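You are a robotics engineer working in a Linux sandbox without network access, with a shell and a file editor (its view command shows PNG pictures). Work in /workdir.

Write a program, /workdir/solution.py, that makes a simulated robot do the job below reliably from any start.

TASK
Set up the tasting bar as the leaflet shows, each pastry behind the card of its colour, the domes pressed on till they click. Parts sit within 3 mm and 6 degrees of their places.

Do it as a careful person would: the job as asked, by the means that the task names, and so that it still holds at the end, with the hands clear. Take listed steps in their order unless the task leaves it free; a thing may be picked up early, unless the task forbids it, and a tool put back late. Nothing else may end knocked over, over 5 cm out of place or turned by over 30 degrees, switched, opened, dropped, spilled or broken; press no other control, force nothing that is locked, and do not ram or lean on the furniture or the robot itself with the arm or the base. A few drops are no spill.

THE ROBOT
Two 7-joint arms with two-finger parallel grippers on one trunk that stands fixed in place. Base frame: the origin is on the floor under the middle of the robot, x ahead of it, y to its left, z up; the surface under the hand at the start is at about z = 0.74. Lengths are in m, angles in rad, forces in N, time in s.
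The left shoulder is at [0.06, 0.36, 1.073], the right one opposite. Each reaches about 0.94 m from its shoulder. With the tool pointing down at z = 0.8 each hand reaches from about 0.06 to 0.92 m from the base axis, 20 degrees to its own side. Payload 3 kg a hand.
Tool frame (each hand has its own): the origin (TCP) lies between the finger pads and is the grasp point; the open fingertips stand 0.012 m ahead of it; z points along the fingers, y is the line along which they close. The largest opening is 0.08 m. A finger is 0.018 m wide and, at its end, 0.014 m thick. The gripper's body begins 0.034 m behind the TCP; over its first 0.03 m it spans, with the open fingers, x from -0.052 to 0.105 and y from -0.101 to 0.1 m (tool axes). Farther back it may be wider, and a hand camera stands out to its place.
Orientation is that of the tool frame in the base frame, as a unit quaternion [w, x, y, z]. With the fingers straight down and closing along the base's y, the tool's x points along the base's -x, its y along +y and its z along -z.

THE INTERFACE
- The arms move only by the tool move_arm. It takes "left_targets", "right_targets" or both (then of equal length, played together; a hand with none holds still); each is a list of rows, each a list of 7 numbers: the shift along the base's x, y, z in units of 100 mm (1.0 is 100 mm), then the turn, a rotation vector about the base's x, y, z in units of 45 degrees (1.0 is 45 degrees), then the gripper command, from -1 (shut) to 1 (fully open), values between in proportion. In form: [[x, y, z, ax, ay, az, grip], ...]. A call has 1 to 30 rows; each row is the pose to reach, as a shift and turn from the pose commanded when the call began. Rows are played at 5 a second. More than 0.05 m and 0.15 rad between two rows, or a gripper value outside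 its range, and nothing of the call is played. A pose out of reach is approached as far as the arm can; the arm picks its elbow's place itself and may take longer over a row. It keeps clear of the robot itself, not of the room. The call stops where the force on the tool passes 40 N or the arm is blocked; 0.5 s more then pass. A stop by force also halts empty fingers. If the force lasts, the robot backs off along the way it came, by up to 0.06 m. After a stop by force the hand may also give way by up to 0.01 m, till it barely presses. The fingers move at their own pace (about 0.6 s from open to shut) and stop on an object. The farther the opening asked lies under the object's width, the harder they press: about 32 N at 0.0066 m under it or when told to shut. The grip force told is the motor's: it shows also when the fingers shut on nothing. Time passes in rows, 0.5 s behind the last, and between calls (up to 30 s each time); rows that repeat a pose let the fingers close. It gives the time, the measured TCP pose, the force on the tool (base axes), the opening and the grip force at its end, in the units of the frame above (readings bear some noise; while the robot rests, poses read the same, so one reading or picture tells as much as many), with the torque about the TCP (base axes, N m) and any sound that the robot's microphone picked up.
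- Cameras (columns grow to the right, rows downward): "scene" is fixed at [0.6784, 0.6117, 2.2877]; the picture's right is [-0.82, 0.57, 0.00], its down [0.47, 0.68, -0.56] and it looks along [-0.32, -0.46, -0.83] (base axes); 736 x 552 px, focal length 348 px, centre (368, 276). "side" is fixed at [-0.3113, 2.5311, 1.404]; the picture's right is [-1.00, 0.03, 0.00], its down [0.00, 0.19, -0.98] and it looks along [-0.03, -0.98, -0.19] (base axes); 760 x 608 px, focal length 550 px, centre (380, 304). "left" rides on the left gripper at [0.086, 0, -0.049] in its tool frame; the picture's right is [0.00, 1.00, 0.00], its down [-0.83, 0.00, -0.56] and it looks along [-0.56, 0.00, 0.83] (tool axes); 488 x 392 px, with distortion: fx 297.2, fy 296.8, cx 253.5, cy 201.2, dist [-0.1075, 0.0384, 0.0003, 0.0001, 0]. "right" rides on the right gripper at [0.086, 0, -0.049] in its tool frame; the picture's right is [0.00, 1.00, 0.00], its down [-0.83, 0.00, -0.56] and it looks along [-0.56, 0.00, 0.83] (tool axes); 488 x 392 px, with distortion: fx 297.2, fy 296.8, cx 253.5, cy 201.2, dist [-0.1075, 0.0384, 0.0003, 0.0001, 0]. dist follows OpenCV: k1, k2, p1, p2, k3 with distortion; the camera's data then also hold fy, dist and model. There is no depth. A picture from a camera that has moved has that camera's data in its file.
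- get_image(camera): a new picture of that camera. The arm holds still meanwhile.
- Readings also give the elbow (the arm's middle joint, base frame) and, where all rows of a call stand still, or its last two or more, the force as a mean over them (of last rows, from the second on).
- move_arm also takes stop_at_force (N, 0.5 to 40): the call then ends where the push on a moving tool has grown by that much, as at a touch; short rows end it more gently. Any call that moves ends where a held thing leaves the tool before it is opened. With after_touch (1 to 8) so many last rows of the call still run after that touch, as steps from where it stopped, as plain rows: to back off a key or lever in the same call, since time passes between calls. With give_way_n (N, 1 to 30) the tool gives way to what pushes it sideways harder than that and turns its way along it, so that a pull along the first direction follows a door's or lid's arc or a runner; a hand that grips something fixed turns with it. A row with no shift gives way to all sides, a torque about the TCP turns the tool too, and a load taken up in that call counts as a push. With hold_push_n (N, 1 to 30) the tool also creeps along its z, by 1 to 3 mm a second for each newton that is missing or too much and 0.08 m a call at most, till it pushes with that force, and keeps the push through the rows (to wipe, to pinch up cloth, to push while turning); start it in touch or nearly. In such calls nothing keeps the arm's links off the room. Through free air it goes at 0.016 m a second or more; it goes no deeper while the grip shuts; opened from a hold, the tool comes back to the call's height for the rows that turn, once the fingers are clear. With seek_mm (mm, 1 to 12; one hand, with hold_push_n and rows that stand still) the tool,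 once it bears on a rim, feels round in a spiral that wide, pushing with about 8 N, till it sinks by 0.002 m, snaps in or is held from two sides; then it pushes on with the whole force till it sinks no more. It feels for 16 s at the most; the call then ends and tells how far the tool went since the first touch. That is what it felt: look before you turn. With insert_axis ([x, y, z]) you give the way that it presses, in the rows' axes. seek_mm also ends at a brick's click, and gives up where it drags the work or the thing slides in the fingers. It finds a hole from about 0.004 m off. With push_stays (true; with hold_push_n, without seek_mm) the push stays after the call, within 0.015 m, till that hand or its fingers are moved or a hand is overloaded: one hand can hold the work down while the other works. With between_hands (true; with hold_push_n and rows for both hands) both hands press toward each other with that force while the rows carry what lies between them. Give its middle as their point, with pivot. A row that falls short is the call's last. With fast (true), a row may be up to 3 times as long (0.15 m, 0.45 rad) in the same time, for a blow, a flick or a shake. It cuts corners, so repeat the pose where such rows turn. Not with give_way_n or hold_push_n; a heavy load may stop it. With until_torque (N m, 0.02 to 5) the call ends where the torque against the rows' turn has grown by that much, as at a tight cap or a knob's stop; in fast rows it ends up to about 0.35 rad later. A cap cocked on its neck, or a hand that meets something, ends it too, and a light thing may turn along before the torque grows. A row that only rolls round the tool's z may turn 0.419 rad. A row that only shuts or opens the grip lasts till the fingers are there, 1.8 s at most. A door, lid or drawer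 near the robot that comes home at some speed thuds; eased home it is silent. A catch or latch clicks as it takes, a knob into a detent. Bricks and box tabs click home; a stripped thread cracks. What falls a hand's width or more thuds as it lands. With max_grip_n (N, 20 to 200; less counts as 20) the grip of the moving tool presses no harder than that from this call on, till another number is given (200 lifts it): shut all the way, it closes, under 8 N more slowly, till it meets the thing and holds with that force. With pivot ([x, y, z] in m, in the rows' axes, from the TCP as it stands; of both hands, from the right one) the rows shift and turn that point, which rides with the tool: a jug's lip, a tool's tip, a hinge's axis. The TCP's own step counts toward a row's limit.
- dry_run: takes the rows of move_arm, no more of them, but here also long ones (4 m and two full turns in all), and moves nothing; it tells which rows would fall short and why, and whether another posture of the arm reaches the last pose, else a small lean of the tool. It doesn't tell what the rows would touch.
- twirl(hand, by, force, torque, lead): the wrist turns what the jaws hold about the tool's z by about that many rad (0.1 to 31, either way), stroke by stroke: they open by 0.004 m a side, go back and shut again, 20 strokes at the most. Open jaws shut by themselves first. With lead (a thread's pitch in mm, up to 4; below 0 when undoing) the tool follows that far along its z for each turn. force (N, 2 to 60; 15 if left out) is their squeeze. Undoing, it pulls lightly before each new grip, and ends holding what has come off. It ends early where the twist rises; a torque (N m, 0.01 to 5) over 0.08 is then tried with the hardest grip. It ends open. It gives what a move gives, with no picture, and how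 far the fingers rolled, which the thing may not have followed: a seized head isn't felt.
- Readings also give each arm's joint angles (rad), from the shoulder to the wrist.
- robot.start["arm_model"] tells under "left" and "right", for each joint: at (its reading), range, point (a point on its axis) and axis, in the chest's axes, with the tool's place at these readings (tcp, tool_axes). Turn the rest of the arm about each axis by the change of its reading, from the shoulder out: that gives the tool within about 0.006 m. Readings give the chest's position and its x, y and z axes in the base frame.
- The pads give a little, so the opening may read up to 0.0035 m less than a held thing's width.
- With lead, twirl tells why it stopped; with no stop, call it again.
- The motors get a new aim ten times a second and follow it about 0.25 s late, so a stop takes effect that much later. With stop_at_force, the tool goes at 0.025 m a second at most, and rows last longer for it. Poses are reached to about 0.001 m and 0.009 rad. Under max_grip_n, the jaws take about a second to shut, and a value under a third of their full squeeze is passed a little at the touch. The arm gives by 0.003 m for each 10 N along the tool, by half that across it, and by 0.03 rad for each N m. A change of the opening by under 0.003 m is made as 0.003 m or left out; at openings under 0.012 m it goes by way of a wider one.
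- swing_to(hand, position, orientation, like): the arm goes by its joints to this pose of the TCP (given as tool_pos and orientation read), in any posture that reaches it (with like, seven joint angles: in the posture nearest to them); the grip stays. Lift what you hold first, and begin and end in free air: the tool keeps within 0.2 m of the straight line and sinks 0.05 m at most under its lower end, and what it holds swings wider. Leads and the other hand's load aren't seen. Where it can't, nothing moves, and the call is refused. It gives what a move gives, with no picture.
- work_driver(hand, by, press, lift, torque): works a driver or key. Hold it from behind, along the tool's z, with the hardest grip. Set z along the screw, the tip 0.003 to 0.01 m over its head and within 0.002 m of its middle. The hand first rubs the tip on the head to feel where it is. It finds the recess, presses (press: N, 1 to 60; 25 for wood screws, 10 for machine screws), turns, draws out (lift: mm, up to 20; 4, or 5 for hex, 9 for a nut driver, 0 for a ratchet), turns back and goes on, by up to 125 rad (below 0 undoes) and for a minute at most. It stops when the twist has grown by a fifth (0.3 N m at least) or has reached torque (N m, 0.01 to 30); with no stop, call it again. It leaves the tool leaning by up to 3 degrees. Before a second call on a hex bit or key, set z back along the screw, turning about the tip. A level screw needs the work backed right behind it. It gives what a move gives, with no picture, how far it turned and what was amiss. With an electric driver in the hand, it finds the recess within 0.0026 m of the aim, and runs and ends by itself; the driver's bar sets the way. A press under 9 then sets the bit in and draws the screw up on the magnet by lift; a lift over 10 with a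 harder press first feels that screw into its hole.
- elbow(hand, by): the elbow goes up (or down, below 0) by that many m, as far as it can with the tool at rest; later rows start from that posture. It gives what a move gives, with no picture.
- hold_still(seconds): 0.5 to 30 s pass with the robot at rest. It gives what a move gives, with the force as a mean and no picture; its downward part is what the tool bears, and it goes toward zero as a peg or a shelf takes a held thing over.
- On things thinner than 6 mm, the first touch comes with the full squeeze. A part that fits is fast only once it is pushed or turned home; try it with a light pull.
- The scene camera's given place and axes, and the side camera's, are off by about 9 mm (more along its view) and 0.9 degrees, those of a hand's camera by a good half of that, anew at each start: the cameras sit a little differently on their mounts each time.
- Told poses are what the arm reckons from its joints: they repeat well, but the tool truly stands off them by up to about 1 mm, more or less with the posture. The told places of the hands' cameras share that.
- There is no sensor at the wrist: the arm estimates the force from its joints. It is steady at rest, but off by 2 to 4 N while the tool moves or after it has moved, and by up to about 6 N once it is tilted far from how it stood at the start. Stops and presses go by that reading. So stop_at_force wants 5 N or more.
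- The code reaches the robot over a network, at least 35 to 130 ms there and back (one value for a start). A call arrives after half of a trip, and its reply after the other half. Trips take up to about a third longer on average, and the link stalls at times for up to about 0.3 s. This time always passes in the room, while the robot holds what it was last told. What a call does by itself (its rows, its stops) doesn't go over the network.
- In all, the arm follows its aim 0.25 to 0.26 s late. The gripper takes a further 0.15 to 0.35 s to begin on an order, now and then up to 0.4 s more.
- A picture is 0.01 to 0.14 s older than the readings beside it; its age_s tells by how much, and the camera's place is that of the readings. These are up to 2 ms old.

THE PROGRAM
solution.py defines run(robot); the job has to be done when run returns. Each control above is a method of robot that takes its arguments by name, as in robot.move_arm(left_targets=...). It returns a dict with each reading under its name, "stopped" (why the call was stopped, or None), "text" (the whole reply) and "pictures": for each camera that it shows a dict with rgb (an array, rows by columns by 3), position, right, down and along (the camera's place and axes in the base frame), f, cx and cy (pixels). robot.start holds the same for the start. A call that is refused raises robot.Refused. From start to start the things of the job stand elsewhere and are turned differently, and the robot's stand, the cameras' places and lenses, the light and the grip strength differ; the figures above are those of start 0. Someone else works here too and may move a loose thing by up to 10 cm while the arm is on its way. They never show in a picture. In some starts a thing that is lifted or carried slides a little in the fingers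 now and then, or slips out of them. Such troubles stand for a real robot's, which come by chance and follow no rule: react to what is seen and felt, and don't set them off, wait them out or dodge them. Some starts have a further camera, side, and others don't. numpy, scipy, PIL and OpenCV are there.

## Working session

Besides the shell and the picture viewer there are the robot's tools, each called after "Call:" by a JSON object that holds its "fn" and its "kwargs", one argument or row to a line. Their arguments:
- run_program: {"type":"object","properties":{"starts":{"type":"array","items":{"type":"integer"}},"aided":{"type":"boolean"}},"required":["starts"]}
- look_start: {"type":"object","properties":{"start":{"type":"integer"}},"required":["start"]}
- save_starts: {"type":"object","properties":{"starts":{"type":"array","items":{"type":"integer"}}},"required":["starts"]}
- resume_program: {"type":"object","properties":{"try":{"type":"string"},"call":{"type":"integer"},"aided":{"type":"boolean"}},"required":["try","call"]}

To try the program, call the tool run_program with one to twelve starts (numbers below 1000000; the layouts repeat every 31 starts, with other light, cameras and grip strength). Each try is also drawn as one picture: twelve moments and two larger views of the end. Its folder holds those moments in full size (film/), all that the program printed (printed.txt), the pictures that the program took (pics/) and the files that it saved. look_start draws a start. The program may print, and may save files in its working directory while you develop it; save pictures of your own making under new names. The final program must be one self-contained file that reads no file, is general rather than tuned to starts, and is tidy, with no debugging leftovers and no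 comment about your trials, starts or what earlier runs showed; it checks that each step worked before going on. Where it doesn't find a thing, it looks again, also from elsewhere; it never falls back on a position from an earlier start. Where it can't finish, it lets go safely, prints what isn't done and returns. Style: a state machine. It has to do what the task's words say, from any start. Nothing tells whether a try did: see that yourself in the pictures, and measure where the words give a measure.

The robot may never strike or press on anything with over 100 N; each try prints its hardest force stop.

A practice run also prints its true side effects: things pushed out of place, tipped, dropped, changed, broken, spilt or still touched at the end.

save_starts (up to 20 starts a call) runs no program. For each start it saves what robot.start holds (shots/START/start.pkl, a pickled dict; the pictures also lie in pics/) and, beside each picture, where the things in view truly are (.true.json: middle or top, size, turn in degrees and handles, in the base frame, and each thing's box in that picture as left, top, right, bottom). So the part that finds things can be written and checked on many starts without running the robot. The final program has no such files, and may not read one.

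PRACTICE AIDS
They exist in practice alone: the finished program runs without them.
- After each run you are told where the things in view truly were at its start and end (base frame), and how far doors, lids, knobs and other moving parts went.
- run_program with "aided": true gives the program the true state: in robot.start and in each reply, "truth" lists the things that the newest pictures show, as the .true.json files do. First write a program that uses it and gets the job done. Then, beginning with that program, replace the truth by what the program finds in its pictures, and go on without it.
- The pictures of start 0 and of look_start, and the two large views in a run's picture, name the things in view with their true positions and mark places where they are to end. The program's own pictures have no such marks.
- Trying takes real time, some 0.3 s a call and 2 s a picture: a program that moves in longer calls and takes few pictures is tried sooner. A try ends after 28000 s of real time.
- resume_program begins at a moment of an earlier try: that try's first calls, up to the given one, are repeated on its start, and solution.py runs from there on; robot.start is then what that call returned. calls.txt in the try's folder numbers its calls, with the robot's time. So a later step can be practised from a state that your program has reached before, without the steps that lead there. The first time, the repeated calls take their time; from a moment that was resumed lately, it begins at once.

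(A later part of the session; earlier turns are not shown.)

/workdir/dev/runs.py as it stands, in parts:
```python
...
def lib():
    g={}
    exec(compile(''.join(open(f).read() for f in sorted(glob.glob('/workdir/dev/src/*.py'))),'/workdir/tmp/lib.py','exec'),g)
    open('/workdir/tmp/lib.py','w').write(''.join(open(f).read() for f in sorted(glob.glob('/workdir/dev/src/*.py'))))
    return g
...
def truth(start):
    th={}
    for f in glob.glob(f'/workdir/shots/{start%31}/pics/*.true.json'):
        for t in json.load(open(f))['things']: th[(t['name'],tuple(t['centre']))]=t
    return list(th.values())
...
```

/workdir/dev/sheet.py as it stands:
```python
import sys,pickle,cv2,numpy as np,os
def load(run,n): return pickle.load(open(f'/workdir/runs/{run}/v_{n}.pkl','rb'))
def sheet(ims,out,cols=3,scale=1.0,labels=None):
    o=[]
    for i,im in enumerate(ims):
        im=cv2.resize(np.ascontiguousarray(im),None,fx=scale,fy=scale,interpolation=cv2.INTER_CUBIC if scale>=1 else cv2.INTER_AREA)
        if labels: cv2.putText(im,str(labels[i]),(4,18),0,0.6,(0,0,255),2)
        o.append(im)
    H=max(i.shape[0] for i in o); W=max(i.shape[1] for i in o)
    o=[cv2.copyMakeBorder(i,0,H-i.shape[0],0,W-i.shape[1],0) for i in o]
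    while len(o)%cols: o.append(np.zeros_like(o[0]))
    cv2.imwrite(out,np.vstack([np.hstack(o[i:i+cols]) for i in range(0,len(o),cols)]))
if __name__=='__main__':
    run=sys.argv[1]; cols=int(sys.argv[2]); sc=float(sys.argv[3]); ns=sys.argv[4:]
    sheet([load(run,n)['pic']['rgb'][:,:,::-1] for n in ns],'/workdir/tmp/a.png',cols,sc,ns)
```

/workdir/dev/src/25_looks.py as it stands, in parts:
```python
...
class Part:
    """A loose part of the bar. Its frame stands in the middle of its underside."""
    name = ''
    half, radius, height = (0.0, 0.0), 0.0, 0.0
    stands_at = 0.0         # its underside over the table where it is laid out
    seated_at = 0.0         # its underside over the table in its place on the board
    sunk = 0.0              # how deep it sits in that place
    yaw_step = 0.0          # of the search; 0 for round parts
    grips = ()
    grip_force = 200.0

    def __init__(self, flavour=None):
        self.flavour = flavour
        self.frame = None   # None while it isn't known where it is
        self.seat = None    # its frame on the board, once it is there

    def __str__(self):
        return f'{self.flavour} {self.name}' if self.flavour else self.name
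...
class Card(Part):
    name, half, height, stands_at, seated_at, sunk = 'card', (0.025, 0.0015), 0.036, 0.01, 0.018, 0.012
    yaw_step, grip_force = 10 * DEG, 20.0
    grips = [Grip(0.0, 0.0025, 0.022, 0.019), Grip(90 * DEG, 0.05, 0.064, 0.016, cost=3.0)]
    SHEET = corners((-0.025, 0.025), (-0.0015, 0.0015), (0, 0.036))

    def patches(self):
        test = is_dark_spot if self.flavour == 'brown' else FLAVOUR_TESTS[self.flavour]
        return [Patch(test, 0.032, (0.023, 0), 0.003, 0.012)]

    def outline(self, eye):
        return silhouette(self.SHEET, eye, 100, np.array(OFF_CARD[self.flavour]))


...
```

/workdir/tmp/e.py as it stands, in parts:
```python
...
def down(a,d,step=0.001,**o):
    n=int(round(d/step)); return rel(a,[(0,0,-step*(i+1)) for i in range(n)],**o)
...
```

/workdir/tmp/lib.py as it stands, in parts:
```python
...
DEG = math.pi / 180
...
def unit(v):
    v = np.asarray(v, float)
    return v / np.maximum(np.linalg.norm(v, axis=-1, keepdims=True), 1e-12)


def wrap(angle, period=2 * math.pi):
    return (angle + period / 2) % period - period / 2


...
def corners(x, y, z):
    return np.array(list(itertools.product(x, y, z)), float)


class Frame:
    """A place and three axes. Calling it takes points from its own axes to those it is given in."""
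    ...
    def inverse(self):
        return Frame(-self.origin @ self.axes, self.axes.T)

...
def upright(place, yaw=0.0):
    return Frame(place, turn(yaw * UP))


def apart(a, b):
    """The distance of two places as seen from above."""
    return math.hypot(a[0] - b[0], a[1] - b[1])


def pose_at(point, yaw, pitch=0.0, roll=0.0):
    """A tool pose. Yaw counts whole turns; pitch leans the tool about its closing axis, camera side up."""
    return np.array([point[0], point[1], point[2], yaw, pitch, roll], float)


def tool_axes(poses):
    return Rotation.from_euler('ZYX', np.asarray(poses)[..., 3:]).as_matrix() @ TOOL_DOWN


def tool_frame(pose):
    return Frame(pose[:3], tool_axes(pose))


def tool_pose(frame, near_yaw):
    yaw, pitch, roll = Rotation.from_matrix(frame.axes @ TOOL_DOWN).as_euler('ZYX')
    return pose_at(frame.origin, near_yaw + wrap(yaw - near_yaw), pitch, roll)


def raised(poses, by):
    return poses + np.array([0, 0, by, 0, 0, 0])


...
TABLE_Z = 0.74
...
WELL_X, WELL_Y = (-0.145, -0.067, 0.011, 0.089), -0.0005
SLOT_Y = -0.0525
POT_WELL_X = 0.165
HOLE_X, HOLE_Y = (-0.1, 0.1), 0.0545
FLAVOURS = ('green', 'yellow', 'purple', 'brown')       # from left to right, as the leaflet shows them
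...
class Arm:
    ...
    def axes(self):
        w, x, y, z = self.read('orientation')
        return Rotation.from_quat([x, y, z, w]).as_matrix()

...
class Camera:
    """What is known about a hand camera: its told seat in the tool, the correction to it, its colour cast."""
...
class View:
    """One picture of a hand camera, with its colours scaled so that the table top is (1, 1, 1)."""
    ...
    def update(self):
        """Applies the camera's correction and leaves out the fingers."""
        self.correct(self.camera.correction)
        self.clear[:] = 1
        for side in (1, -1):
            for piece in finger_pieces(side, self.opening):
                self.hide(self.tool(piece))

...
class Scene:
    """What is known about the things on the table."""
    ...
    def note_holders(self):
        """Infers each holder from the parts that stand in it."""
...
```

```bash
cd /workdir && cat > dev/src/05_arm.py <<'E'


# ---------------------------------------------------------------- the arms

ROWS_A_SECOND, MOST_ROWS = 5, 30
FULL_OPENING = 0.08


class Link:
    """The connection to the robot; keeps the newest readings."""

    def __init__(self, robot):
        self.robot, self.readings = robot, robot.start

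    def call(self, control, **arguments):
        reply = getattr(self.robot, control)(**arguments)
        if 'left_tool_pos' in reply:
            self.readings = reply
        return reply


class Arm:
    """One arm with its gripper and its hand camera."""

    def __init__(self, link, name):
        self.link, self.name = link, name
        self.side = 1.0 if name == 'left' else -1.0
        start = link.robot.start
        model = start['arm_model'][name]
        self.shoulder = np.array(start['chest position']) + model['point'][0]
        self.yaw_range = model['range'][6]
        self.yaw, self.asked_opening, self.camera = 0.0, FULL_OPENING, None
        self.park = pose_at((0.42, 0.48 * self.side, 1.12), 0.0, 15 * DEG)

    def read(self, what):
        return np.array(self.link.readings[f'{self.name}_{what}'], float)

    @property
    def tool(self):
        return Frame(self.read('tool_pos'), Rotation.from_quat(np.roll(self.read('orientation'), -1)).as_matrix())

    @property
    def pose(self):
        return tool_pose(self.tool, self.yaw)

    @property
    def opening(self):
        return float(self.read('grip_width'))

    def rows(self, shifts, turns):
        grip = float(np.clip(2 * self.asked_opening / FULL_OPENING - 1, -1, 1))
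        return {f'{self.name}_targets': [[*row, grip] for row in np.c_[shifts * 10, turns / (45 * DEG)].tolist()]}

    def rows_to(self, poses):
        tool = self.tool
        return self.rows(poses[:, :3] - tool.origin, Rotation.from_matrix(tool_axes(poses) @ tool.axes.T).as_rotvec())

    def play(self, poses, **options):
        """Plays these poses, one a row. Returns why the arm stopped early, or None."""
        for part in np.array_split(np.array(poses), math.ceil(len(poses) / MOST_ROWS)):
            stopped = self.link.call('move_arm', **self.rows_to(part), **options)['stopped']
            self.yaw = min(part[:, 3], key=lambda yaw: abs(wrap(yaw - self.pose[3])))
            if stopped:
                return stopped
        return None

    def move(self, *waypoints, speed=0.18, **options):
        """Goes through the waypoints in straight lines and comes to rest."""
        poses = spaced([self.pose, *waypoints], speed / ROWS_A_SECOND, 0.125)
        return self.play(poses + [poses[-1]], **options)

    def lower(self, goal, force, step=0.002):
        """Goes straight down onto the goal's line and along it, unless the push grows by that force first."""
        height = self.pose[2] - goal[2]
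        heights = np.linspace(height, 0, max(1, math.ceil(height / step)) + 1)[1:]
        return self.play([raised(goal, z) for z in heights], stop_at_force=force)

    def nudge(self, shift, **options):
        """Shifts the commanded pose, also while the tool presses on something."""
        shifts = np.outer([0.5, 1, 1], shift)
        return self.link.call('move_arm', **self.rows(shifts, 0 * shifts), **options)

    def set_opening(self, opening, **options):
        self.asked_opening = opening
        self.nudge(np.zeros(3), **options)

    def can_follow(self, waypoints):
        """Asks the robot whether the arm can go through these waypoints from where it is."""
        poses = [a + (b - a) * t for a, b in itertools.pairwise([self.pose, *waypoints])
                 for t in np.linspace(0, 1, math.ceil(abs(b[3] - a[3]) / (100 * DEG) + 1e-9) + 1)[1:]]
        try:
            return 'fall short' not in self.link.call('dry_run', **self.rows_to(np.array(poses)))['text']
        except self.link.robot.Refused:
            return False

    def look(self):
        picture = self.link.call('get_image', camera=self.name)['pictures'][self.name]
        self.camera = self.camera or Camera(picture, self.tool)
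        return View(picture, self.camera, self.opening)


def spaced(waypoints, shift_step, turn_step):
    """Poses along the waypoints, at most one step apart, with a soft start and stop on each leg."""
    poses = []
    for a, b in itertools.pairwise(waypoints):
        steps = max(np.linalg.norm(b[:3] - a[:3]) / shift_step, np.linalg.norm(b[3:] - a[3:]) / turn_step)
        weights = np.ones(1) if steps < 0.5 else np.r_[0.5, np.ones(math.ceil(steps - 1 + 1e-9)), 0.5]
        if steps > 0.01 or not poses:
            poses += [a + (b - a) * t for t in np.cumsum(weights) / weights.sum()]
    return poses
E
cat > dev/src/35_reach.py <<'E'


# ---------------------------------------------------------------- reach and clearance

FINGERTIP, FINGER_HALF = 0.0124, 0.009
UPPER_ARM, FOREARM, FOREARM_KINK = 0.3266, 0.3928, 12 * DEG
WRIST_BACK, WRIST_ASIDE, WRIST_RADIUS = 0.2104, 0.088, 0.06


def balls(x, y, z, radius):
    """Balls (x, y, z, radius) that fill the shell of a box."""
    lines = [np.linspace(low + radius, high - radius, max(1, math.ceil((high - low - 2 * radius) / (1.7 * radius)) + 1))
             if high - low > 2 * radius else np.array([(low + high) / 2]) for low, high in (x, y, z)]
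    centres = corners(*lines)
    shell = np.any((centres == centres.min(axis=0)) | (centres == centres.max(axis=0)), axis=1)
    return np.c_[centres[shell], np.full(shell.sum(), radius)]


HAND = np.vstack([
    balls((-0.024, 0.024), (-0.106, 0.106), (-0.056, -0.031), 0.0125),
    balls((-0.034, 0.034), (-0.106, 0.106), (-0.12, -0.052), 0.034),
    balls((-0.058, -0.028), (-0.019, 0.019), (-0.088, -0.039), 0.012),
    balls((0.069, 0.112), (-0.02, 0.02), (-0.088, -0.043), 0.011),
    balls((0.03, 0.09), (-0.02, 0.02), (-0.11, -0.07), 0.02),
    balls((-0.075, 0.075), (-0.075, 0.075), (-0.15, -0.1), 0.025),
    balls((-0.048, 0.048), (-0.048, 0.048), (-0.3, -0.12), 0.048)])


def fingers(opening):
    inner = opening / 2
    finger = np.vstack([balls((-FINGER_HALF, FINGER_HALF), (inner, inner + 0.014), (-0.006, FINGERTIP), 0.0035),
                        balls((-0.01, 0.01), (inner + 0.004, inner + 0.02), (-0.02, -0.004), 0.008),
                        balls((-0.011, 0.011), (inner + 0.006, inner + 0.028), (-0.04, -0.016), 0.011)])
    return np.vstack([finger, finger * [1, -1, 1, 1]])


def load_balls(part, held):
    """Balls round a part that sits at the frame `held` in the tool."""
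    x, y = np.add(part.half, part.radius)
    shell = balls((-x, x), (-y, y), (0, part.height), 0.008)
    shell = shell[np.hypot(shell[:, 0], shell[:, 1]) < max(x, y) + (0.0 if part.radius else 1.0)]
    return np.c_[held(shell[:, :3]), shell[:, 3]]


def wrists(arm, poses):
    back = -tool_axes(poses)[:, :, 2]
    on_axis = poses[:, :3] + WRIST_BACK * back
    inward = arm.shoulder - on_axis
    return on_axis + WRIST_ASIDE * unit(inward - back * np.sum(inward * back, axis=1)[:, None])


def ease(arm, poses):
    """How far each pose stays from the arm's limits: 1 or more is easy, 0 or less can't be held."""
    line = wrists(arm, poses) - arm.shoulder
    length, azimuth = np.linalg.norm(line, axis=1), np.arctan2(line[:, 1], line[:, 0])
    at_wrist = np.arccos(np.clip((FOREARM ** 2 + length ** 2 - UPPER_ARM ** 2) / (2 * FOREARM * length), -1, 1))
    forearm_slope = -np.arcsin(line[:, 2] / length) + at_wrist + FOREARM_KINK
    along = tool_axes(poses)[:, :, 2]
    tool_slope = np.arctan2(-along[:, 2], along[:, 0] * np.cos(azimuth) + along[:, 1] * np.sin(azimuth))
    roll = poses[:, 3] - azimuth
    return np.min([(0.7165 - length) / 0.02, (length - 0.25) / 0.05, (tool_slope - forearm_slope - 5 * DEG) / (15 * DEG),
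                   (roll - arm.yaw_range[0] - 8 * DEG) / (15 * DEG), (arm.yaw_range[1] - 8 * DEG - roll) / (15 * DEG)], axis=0)


def clearance(poses, body, solids, arm=None):
    """The gap, up to 5 cm, between the balls of a body at each pose and the solids or the table.

    With an arm, its wrist and the near end of its forearm count too.
    """
    centres = poses[:, None, :3] + np.einsum('nij,kj->nki', tool_axes(poses), body[:, :3])
    radii = body[:, 3]
    if arm:
        wrist = wrists(arm, poses)[:, None]
        centres = np.hstack([centres, wrist + unit(arm.shoulder - wrist) * np.array([0.0, 0.07, 0.14])[:, None]])
        radii = np.r_[radii, [WRIST_RADIUS] * 3]
    radii = np.broadcast_to(radii, centres.shape[:2])
    bottoms = centres[..., 2] - radii
    gaps = np.minimum(bottoms - TABLE_Z, 0.05)
    for solid in solids:
        hull = solid.hull()
        low, high = hull.min(axis=0) - 0.03, hull.max(axis=0) + 0.03
        near = ((bottoms < high[2]) & (centres[..., 0] + radii > low[0]) & (centres[..., 0] - radii < high[0])
                & (centres[..., 1] + radii > low[1]) & (centres[..., 1] - radii < high[1]))
        gaps[near] = np.minimum(gaps[near], solid.distance(centres[near]) - radii[near])
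    return gaps.min(axis=1)


def find_route(arm, start, goal, solids, body):
    """Waypoints from start to goal: up, across at the lowest height that is clear, and down. None if there are none."""
    def pulled_in(pose, pitch_share):
        inward = unit((arm.shoulder - pose[:3]) * [1, 1, 0])
        distance = apart(pose, arm.shoulder)
        return np.r_[pose[:3] + (distance - np.clip(distance, 0.5, 0.66)) * inward, pose[3], pose[4:] * pitch_share]

    def is_clear(waypoints, margin):
        poses = np.array(spaced(waypoints, 0.015, 0.12))
        return ease(arm, poses).min() > least_ease and clearance(poses, body, solids, arm).min() > margin

    ends = np.array([start, goal])
    least_ease = min(0.0, ease(arm, ends).min() - 0.1)
    start_gap, goal_gap = np.minimum(clearance(ends, body, solids, arm) - 0.003, 0.002)
    for lift in (0.0, 0.015, 0.03, 0.05, 0.07, 0.09, 0.12, 0.15, 0.19, 0.24):
        height = goal[2] + lift
        a, b = raised(start, max(0.0, height - start[2])), raised(goal, lift)
        if not (is_clear([start, a], start_gap) and is_clear([b, goal], goal_gap)):
            break
        for way in ([a, b], [a, raised(b, a[2] - b[2]), b], [a, pulled_in(a, 1), pulled_in(b, 1), b],
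                    [a, pulled_in(a, 0), pulled_in(b, 0), b]):
            if is_clear(way, 0.014):
                return way + [goal]
    return None
E
cat > dev/src/40_plan.py <<'E'


# ---------------------------------------------------------------- choosing a hand and a grip

PITCHES = np.array([0, 10, -10, 20, -20, 28, 35, 42, 48]) * DEG
YAWS = np.arange(-270, 270, 10) * DEG
LOOK_HEIGHT = 0.055

Stance = namedtuple('Stance', 'cost pose flipped')
Plan = namedtuple('Plan', 'cost arm part seat grip pick place')


def stances(arm, part, frame, grip, opening, solids):
    """The tool poses that grip the part standing at this frame, with a cost for tight or strained ones."""
    if grip.yaw is None:
        yaws, flips = YAWS, np.zeros(len(YAWS), bool)
    else:
        halves = np.arange(-3, 4)
        yaws, flips = frame.yaw + grip.yaw + halves * math.pi, halves % 2 == 1
    yaw, pitch, flipped = np.tile(yaws, len(PITCHES)), np.repeat(PITCHES, len(yaws)), np.tile(flips, len(PITCHES))
    height = grip.tips + FINGERTIP * np.cos(pitch) + FINGER_HALF * np.abs(np.sin(pitch))
    places = frame.origin + np.c_[-grip.shift * np.cos(yaw), -grip.shift * np.sin(yaw), height]
    poses = np.c_[places, yaw, pitch, 0 * yaw]
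    eases = np.minimum(ease(arm, poses), ease(arm, raised(poses, LOOK_HEIGHT)))
    poses, flipped, eases = poses[eases > 0], flipped[eases > 0], eases[eases > 0]
    if not len(poses):
        return []
    hand_gap = np.min([clearance(raised(poses, z), HAND, solids, arm) for z in (0.0, LOOK_HEIGHT)], axis=0)
    hand_gap = np.minimum(hand_gap, clearance(poses, HAND, part.solids(frame)) + 0.006)
    finger_gap = np.min([clearance(raised(poses, z), fingers(opening), solids) for z in (0.0, 0.015, 0.03)], axis=0)
    costs = (6 * np.clip(1 - hand_gap / 0.02, 0, 1) ** 2 + 6 * np.clip(1 - finger_gap / 0.008, 0, 1) ** 2
             + 3 * np.clip(1 - eases, 0, 1) ** 2 + np.abs(poses[:, 4]) / (15 * DEG))
    usable = (hand_gap > 0.001) & (finger_gap > 0.001)
    return [Stance(*entry) for entry in zip(costs[usable], poses[usable], flipped[usable])]


def release_opening(grip):
    return min(grip.opening, grip.width + 0.012)


def make_plans(scene, arms, jobs):
    """Ways to do one of the jobs, each a part and the frame it is to stand at; the cheapest first."""
    plans, known = [], {}
    for (part, seat), arm in itertools.product(jobs, arms):
        solids = scene.solids(but=part)
        for grip in part.grips:
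            if (part, arm, grip) not in known:
                known[part, arm, grip] = stances(arm, part, part.frame, grip, grip.opening, solids)
            picks = known[part, arm, grip]
            if picks and (seat, arm, grip) not in known:
                known[seat, arm, grip] = stances(arm, part, seat, grip, release_opening(grip), solids)
            now = arm.pose
            for pitch in PITCHES if picks else ():
                pairs = [(pick.cost + place.cost + grip.cost + 0.4 * abs(pick.pose[3] - now[3]) + 0.6 * abs(place.pose[3] - pick.pose[3])
                          + 2 * apart(now, pick.pose) + part.flip_cost * (pick.flipped != place.flipped), pick, place)
                         for pick in cheapest(picks, pitch) for place in cheapest(known[seat, arm, grip], pitch)]
                plans += [Plan(cost, arm, part, seat, grip, pick.pose, place.pose)
                          for cost, pick, place in sorted(pairs, key=lambda pair: pair[0])[:4]]
    return sorted(plans, key=lambda plan: plan.cost)


def cheapest(all_stances, pitch):
    return sorted((stance for stance in all_stances if stance.pose[4] == pitch), key=lambda stance: stance.cost)[:24]
E
sed -i 's/^    grip_force = 200.0/    grip_force = 200.0\n    flip_cost = 0.0         # of setting it down with its back to the front/; s/^    yaw_step, grip_force = 10 \* DEG, 20.0/    yaw_step, grip_force, flip_cost = 10 * DEG, 20.0, 20.0/' dev/src/25_looks.py
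python3 --version
cat > dev/t_plan.py <<'E'
import sys,time; sys.path.insert(0,'/workdir/dev')
from runs import *
G=lib(); globals().update(G)
scenes=pickle.load(open('/workdir/tmp/scenes.pkl','rb'))
TN={'cup':'cup','pastry':'bak','card':'flav','toothpick pot':'pot','rod':'rod','sign':'tasting sign','dome':'dome'}
class FakeArm(Arm):
    pose=None
def load(s):
    sc=Scene()
    if s in scenes:
        d=scenes[s]; sc.board=upright(*d['board']); sc.leaflet=upright(*d['leaflet'])
        for p,f in zip(sc.parts,d['parts']): p.frame=upright(*f)
    else:
        T=truth(s); B=[t for t in T if 'board' in t['name']][0]; sc.board=upright((*B['centre'][:2],.74),B['yaw']*DEG)
        for p in sc.parts:
            t=[t for t in T if TN[p.name] in t['name'] and (p.flavour or '') in t['name']]
            if t: T.remove(t[0]); p.frame=upright((*t[0]['centre'][:2],.74+p.stands_at),t[0]['yaw']*DEG)
        c=np.array([p.frame.origin for p in sc.parts if isinstance(p,Card) and p.frame]); sc.leaflet=upright((c[:,0].max()+.05,c[:,1].mean(),.74),-90*DEG)
    sc.note_holders(); return sc
if __name__=='__main__':
  for s in map(int,sys.argv[1:]) if sys.argv[1:] else range(31):
    sc=load(s); t0=time.time()
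    class R: start=pickle.load(open(f'/workdir/shots/{s}/start.pkl','rb'))
    link=Link(R); arms=[FakeArm(link,'left'),FakeArm(link,'right')]
    for a in arms: a.pose=a.park
    o=[]
    steps=[(Cup,[(None,x,WELL_Y) for x in WELL_X]),(Pastry,[(f,x,WELL_Y) for f,x in zip(FLAVOURS,WELL_X)]),(Dome,[(None,x,WELL_Y) for x in WELL_X]),(Card,[(f,x,SLOT_Y) for f,x in zip(FLAVOURS,WELL_X)]),(Pot,[(None,POT_WELL_X,WELL_Y)]),(Rod,[(None,x,HOLE_Y) for x in HOLE_X]),(Sign,[(None,0,HOLE_Y)])]
    for kind,seats in steps:
        seats={(f,x):sc.board@upright((x,y,kind.seated_at)) for f,x,y in seats}; line=kind.name[:2]+':'
        while seats:
            jobs=[(p,fr) for (f,x),fr in seats.items() for p in sc.parts if isinstance(p,kind) and p.frame and not p.seat and p.flavour==f]
            if not jobs: break
            plans=make_plans(sc,arms,jobs); ok=None
            for k,pl in enumerate(plans[:40]):
                sol=sc.solids(but=pl.part); body=np.vstack([HAND,fingers(pl.grip.opening)])
                if not find_route(pl.arm,pl.arm.pose,raised(pl.pick,LOOK_HEIGHT),sc.solids(),body): continue
                held=tool_frame(pl.pick).inverse()@pl.part.frame
                if find_route(pl.arm,raised(pl.pick,.03),raised(pl.place,kind.sunk+.012),sol,np.vstack([body,load_balls(pl.part,held)])): ok=pl;break
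            if not ok: line+=' FAIL%d(%s)'%(len(plans),','.join({str(j[0])[:3] for j in jobs})); break
            line+=' %s%s%s%s'%(pl.arm.name[0],'%d'%round(pl.pick[4]/DEG) if pl.pick[4] else '','e' if pl.grip.cost else '','#%d'%k if k else '')+('[%.0f]'%pl.cost if pl.cost>14 else '')
            pl.part.seat=sc.board.inverse()@pl.seat; pl.part.frame=pl.seat; seats={k:v for k,v in seats.items() if v is not pl.seat}
            for a in arms: a.pose=raised(pl.place,.06) if a is pl.arm else a.park
        if len(line)>3: o.append(line)
    print(s,'|'.join(o),'%.0fs'%(time.time()-t0),flush=True)
E
python3 dev/t_plan.py
```

```text
Python 3.13.15
0 cu: l l l l10|pa: FAIL0(pur,yel,gre,bro)|do: l r r r|ca: r-10e r-10e r-10e r-10e|to: r|ro: l l|si: r 5s
1 cu: l l10 l10 l10|pa: FAIL0(pur,yel,gre,bro)|do: l r r l|ca: r-10e r-10e r-10e r-10e|to: r|ro: l l|si: r 5s
2 cu: l l l10 l10|pa: FAIL0(pur,yel,gre,bro)|do: r r r l|ca: r-10e r-10e re r-10e|to: r|ro: r l|si: FAIL0(sig) 6s
3 cu: l l10 l10 l35|pa: FAIL0(pur,yel,gre,bro)|do: r r r l|ca: r-10e r-10e r-10e r-10e|to: r|ro: r l|si: l 5s
4 cu: l l l l10|pa: FAIL0(pur,yel,gre,bro)|do: r r r r|ca: r-10e re[29] re[29] FAIL0(pur)|to: l|ro: l l|si: FAIL0(sig) 5s
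5 cu: l l l10 l-10|pa: FAIL0(pur,yel,gre,bro)|do: l r r l|ca: r-10e r-10e r-10e re|to: r|ro: l l|si: r 5s
6 cu: l l l r|pa: FAIL0(pur,yel,gre,bro)|do: r r r l|ca: r-10e r-10e r-10e FAIL0(pur)|to: r10|ro: r r-10|si: l 5s
7 cu: l l l10 r|pa: FAIL0(pur,yel,gre,bro)|do: r r r r10|ca: r-10e r-10e r-10e FAIL0(pur)|to: r|ro: l l|si: l10 5s
8 cu: l l l l-10|pa: FAIL0(pur,yel,gre,bro)|do: l r r r|ca: r-10e r-10e r-10e FAIL0(pur)|to: r|ro: r r|si: l-10 5s
9 cu: l l l l35|pa: FAIL0(pur,yel,gre,bro)|do: r r r l|ca: r-10e r-10e r-10e FAIL0(pur)|to: r|ro: r r|si: r 5s
10 cu: l l l10 l-10|pa: FAIL0(pur,yel,gre,bro)|do: r r r r10|ca: r-10e r-10e r-10e r-10e|to: r|ro: l l-10|si: l 5s
11 cu: l l l l10|pa: FAIL0(pur,yel,gre,bro)|do: r r r l|ca: r-10e r-10e r-10e FAIL0(pur)|to: r|ro: r r-10|si: l 5s
12 cu: l l l l10|pa: FAIL0(pur,yel,gre,bro)|do: l r r r|ca: r-10e r-10e r-20e r-20e[17]|to: r|ro: l-10 l-10|si: FAIL0(sig) 4s
13 cu: l l l-10 r-10|pa: FAIL0(pur,yel,gre,bro)|do: r r r r10|ca: r-10e r-10e r-10e r-10e|to: r|ro: r r|si: r10 5s
14 cu: l l r|pa: l FAIL0(pur,yel,gre)|ca: re re l-20e[32] FAIL0(pur)|to: l|ro: l l|si: l 3s
15 cu: l l l l|pa: FAIL0(pur,yel,gre,bro)|ca: re re re FAIL0(pur)|ro: r r-10|si: r 3s
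16 cu: l l l l|pa: FAIL0(pur,yel,gre,bro)|ca: r-10e r-10e r-10e r-10e[14]|ro: r-20 l-20|si: r 2s
17 cu: l l l l10|pa: FAIL0(pur,yel,gre,bro)|ca: r r re re|ro: l l|si: r 3s
18 cu: l l r r-10|pa: FAIL0(pur,yel,gre,bro)|ca: r re re re|ro: r r-10|si: r 3s
19 cu: l r l10 l-20|pa: FAIL0(pur,yel,gre,bro)|ca: re r-10e l-20e[32] FAIL0(pur)|ro: l l|si: FAIL0(sig) 2s
20 cu: l r l10 l28|pa: FAIL0(pur,yel,gre,bro)|ca: re re re re|ro: l-10 l-20|si: l 3s
21 cu: l l l r|pa: FAIL0(pur,yel,gre,bro)|ca: re re r-10e r-10e|ro: l-20 l-20|si: l 3s
22 cu: l l r r|pa: FAIL0(pur,yel,gre,bro)|ca: re re re FAIL0(pur)|ro: r r-10|si: r 3s
23 cu: l r l-10 FAIL0(cup)|pa: l FAIL0(bro,yel,gre)|ca: re re re r-20e|ro: l l-10|si: l 3s
24 cu: l l l l|pa: FAIL0(pur,yel,gre,bro)|ca: re re re r-10e|ro: r-10 r-10|si: FAIL0(sig) 3s
25 cu: l l l FAIL0(cup)|pa: l FAIL0(pur,yel,gre)|ca: re re re FAIL0(pur)|ro: r r-10|si: l 3s
26 cu: l l l r|pa: FAIL0(pur,yel,gre,bro)|ca: re re re r-10e|ro: l l-10|si: l 3s
27 cu: l l l10 l10|pa: FAIL0(pur,yel,gre,bro)|ca: r r-10 r-20e r-10e|ro: l l|si: l 3s
28 cu: l l l l10|pa: FAIL0(pur,yel,gre,bro)|ca: re re re r-10e|ro: l l|si: r 2s
29 cu: l l l r|pa: FAIL0(pur,yel,gre,bro)|ca: re re re FAIL0(pur)|ro: r r|si: r 3s
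30 cu: l l l l|pa: FAIL0(pur,yel,gre,bro)|ca: re re re FAIL0(pur)|ro: r r-10|si: r 3s
```

```bash
cd /workdir && ls dev dev/src runs tmp | head -100 && wc -l dev/src/*
```

```text
dev:
ba.py
base.py
build.sh
exp_common.py
exp_survey.py
geo.py
logger.py
runs.py
sheet.py
src
src_old
t_cal.py
t_find.py
t_pad.py
t_plan.py
t_shape.py

dev/src:
00_head.py
02_parts.py
05_arm.py
10_view.py
15_edges.py
20_board.py
22_leaflet.py
25_looks.py
30_scene.py
35_reach.py
40_plan.py

runs:
003_start0
004_start0
005_start0
006_start0
006_start5
007_start1
007_start10
007_start11
007_start12
007_start13
007_start2
007_start3
007_start4
007_start6
007_start7
007_start8
007_start9
008_start0
009_start0
010_start0
011_start12

tmp:
X0.pkl
X1.pkl
a.png
b.png
cal.pkl
e.py
e1.py
lib.py
ov0.png
ov12.png
ov16.png
ov4.png
ov8.png
q.py
scenes.pkl
  100 dev/src/00_head.py
   32 dev/src/02_parts.py
  110 dev/src/05_arm.py
  125 dev/src/10_view.py
  163 dev/src/15_edges.py
  104 dev/src/20_board.py
   43 dev/src/22_leaflet.py
  198 dev/src/25_looks.py
  111 dev/src/30_scene.py
  111 dev/src/35_reach.py
   63 dev/src/40_plan.py
 1160 total
```

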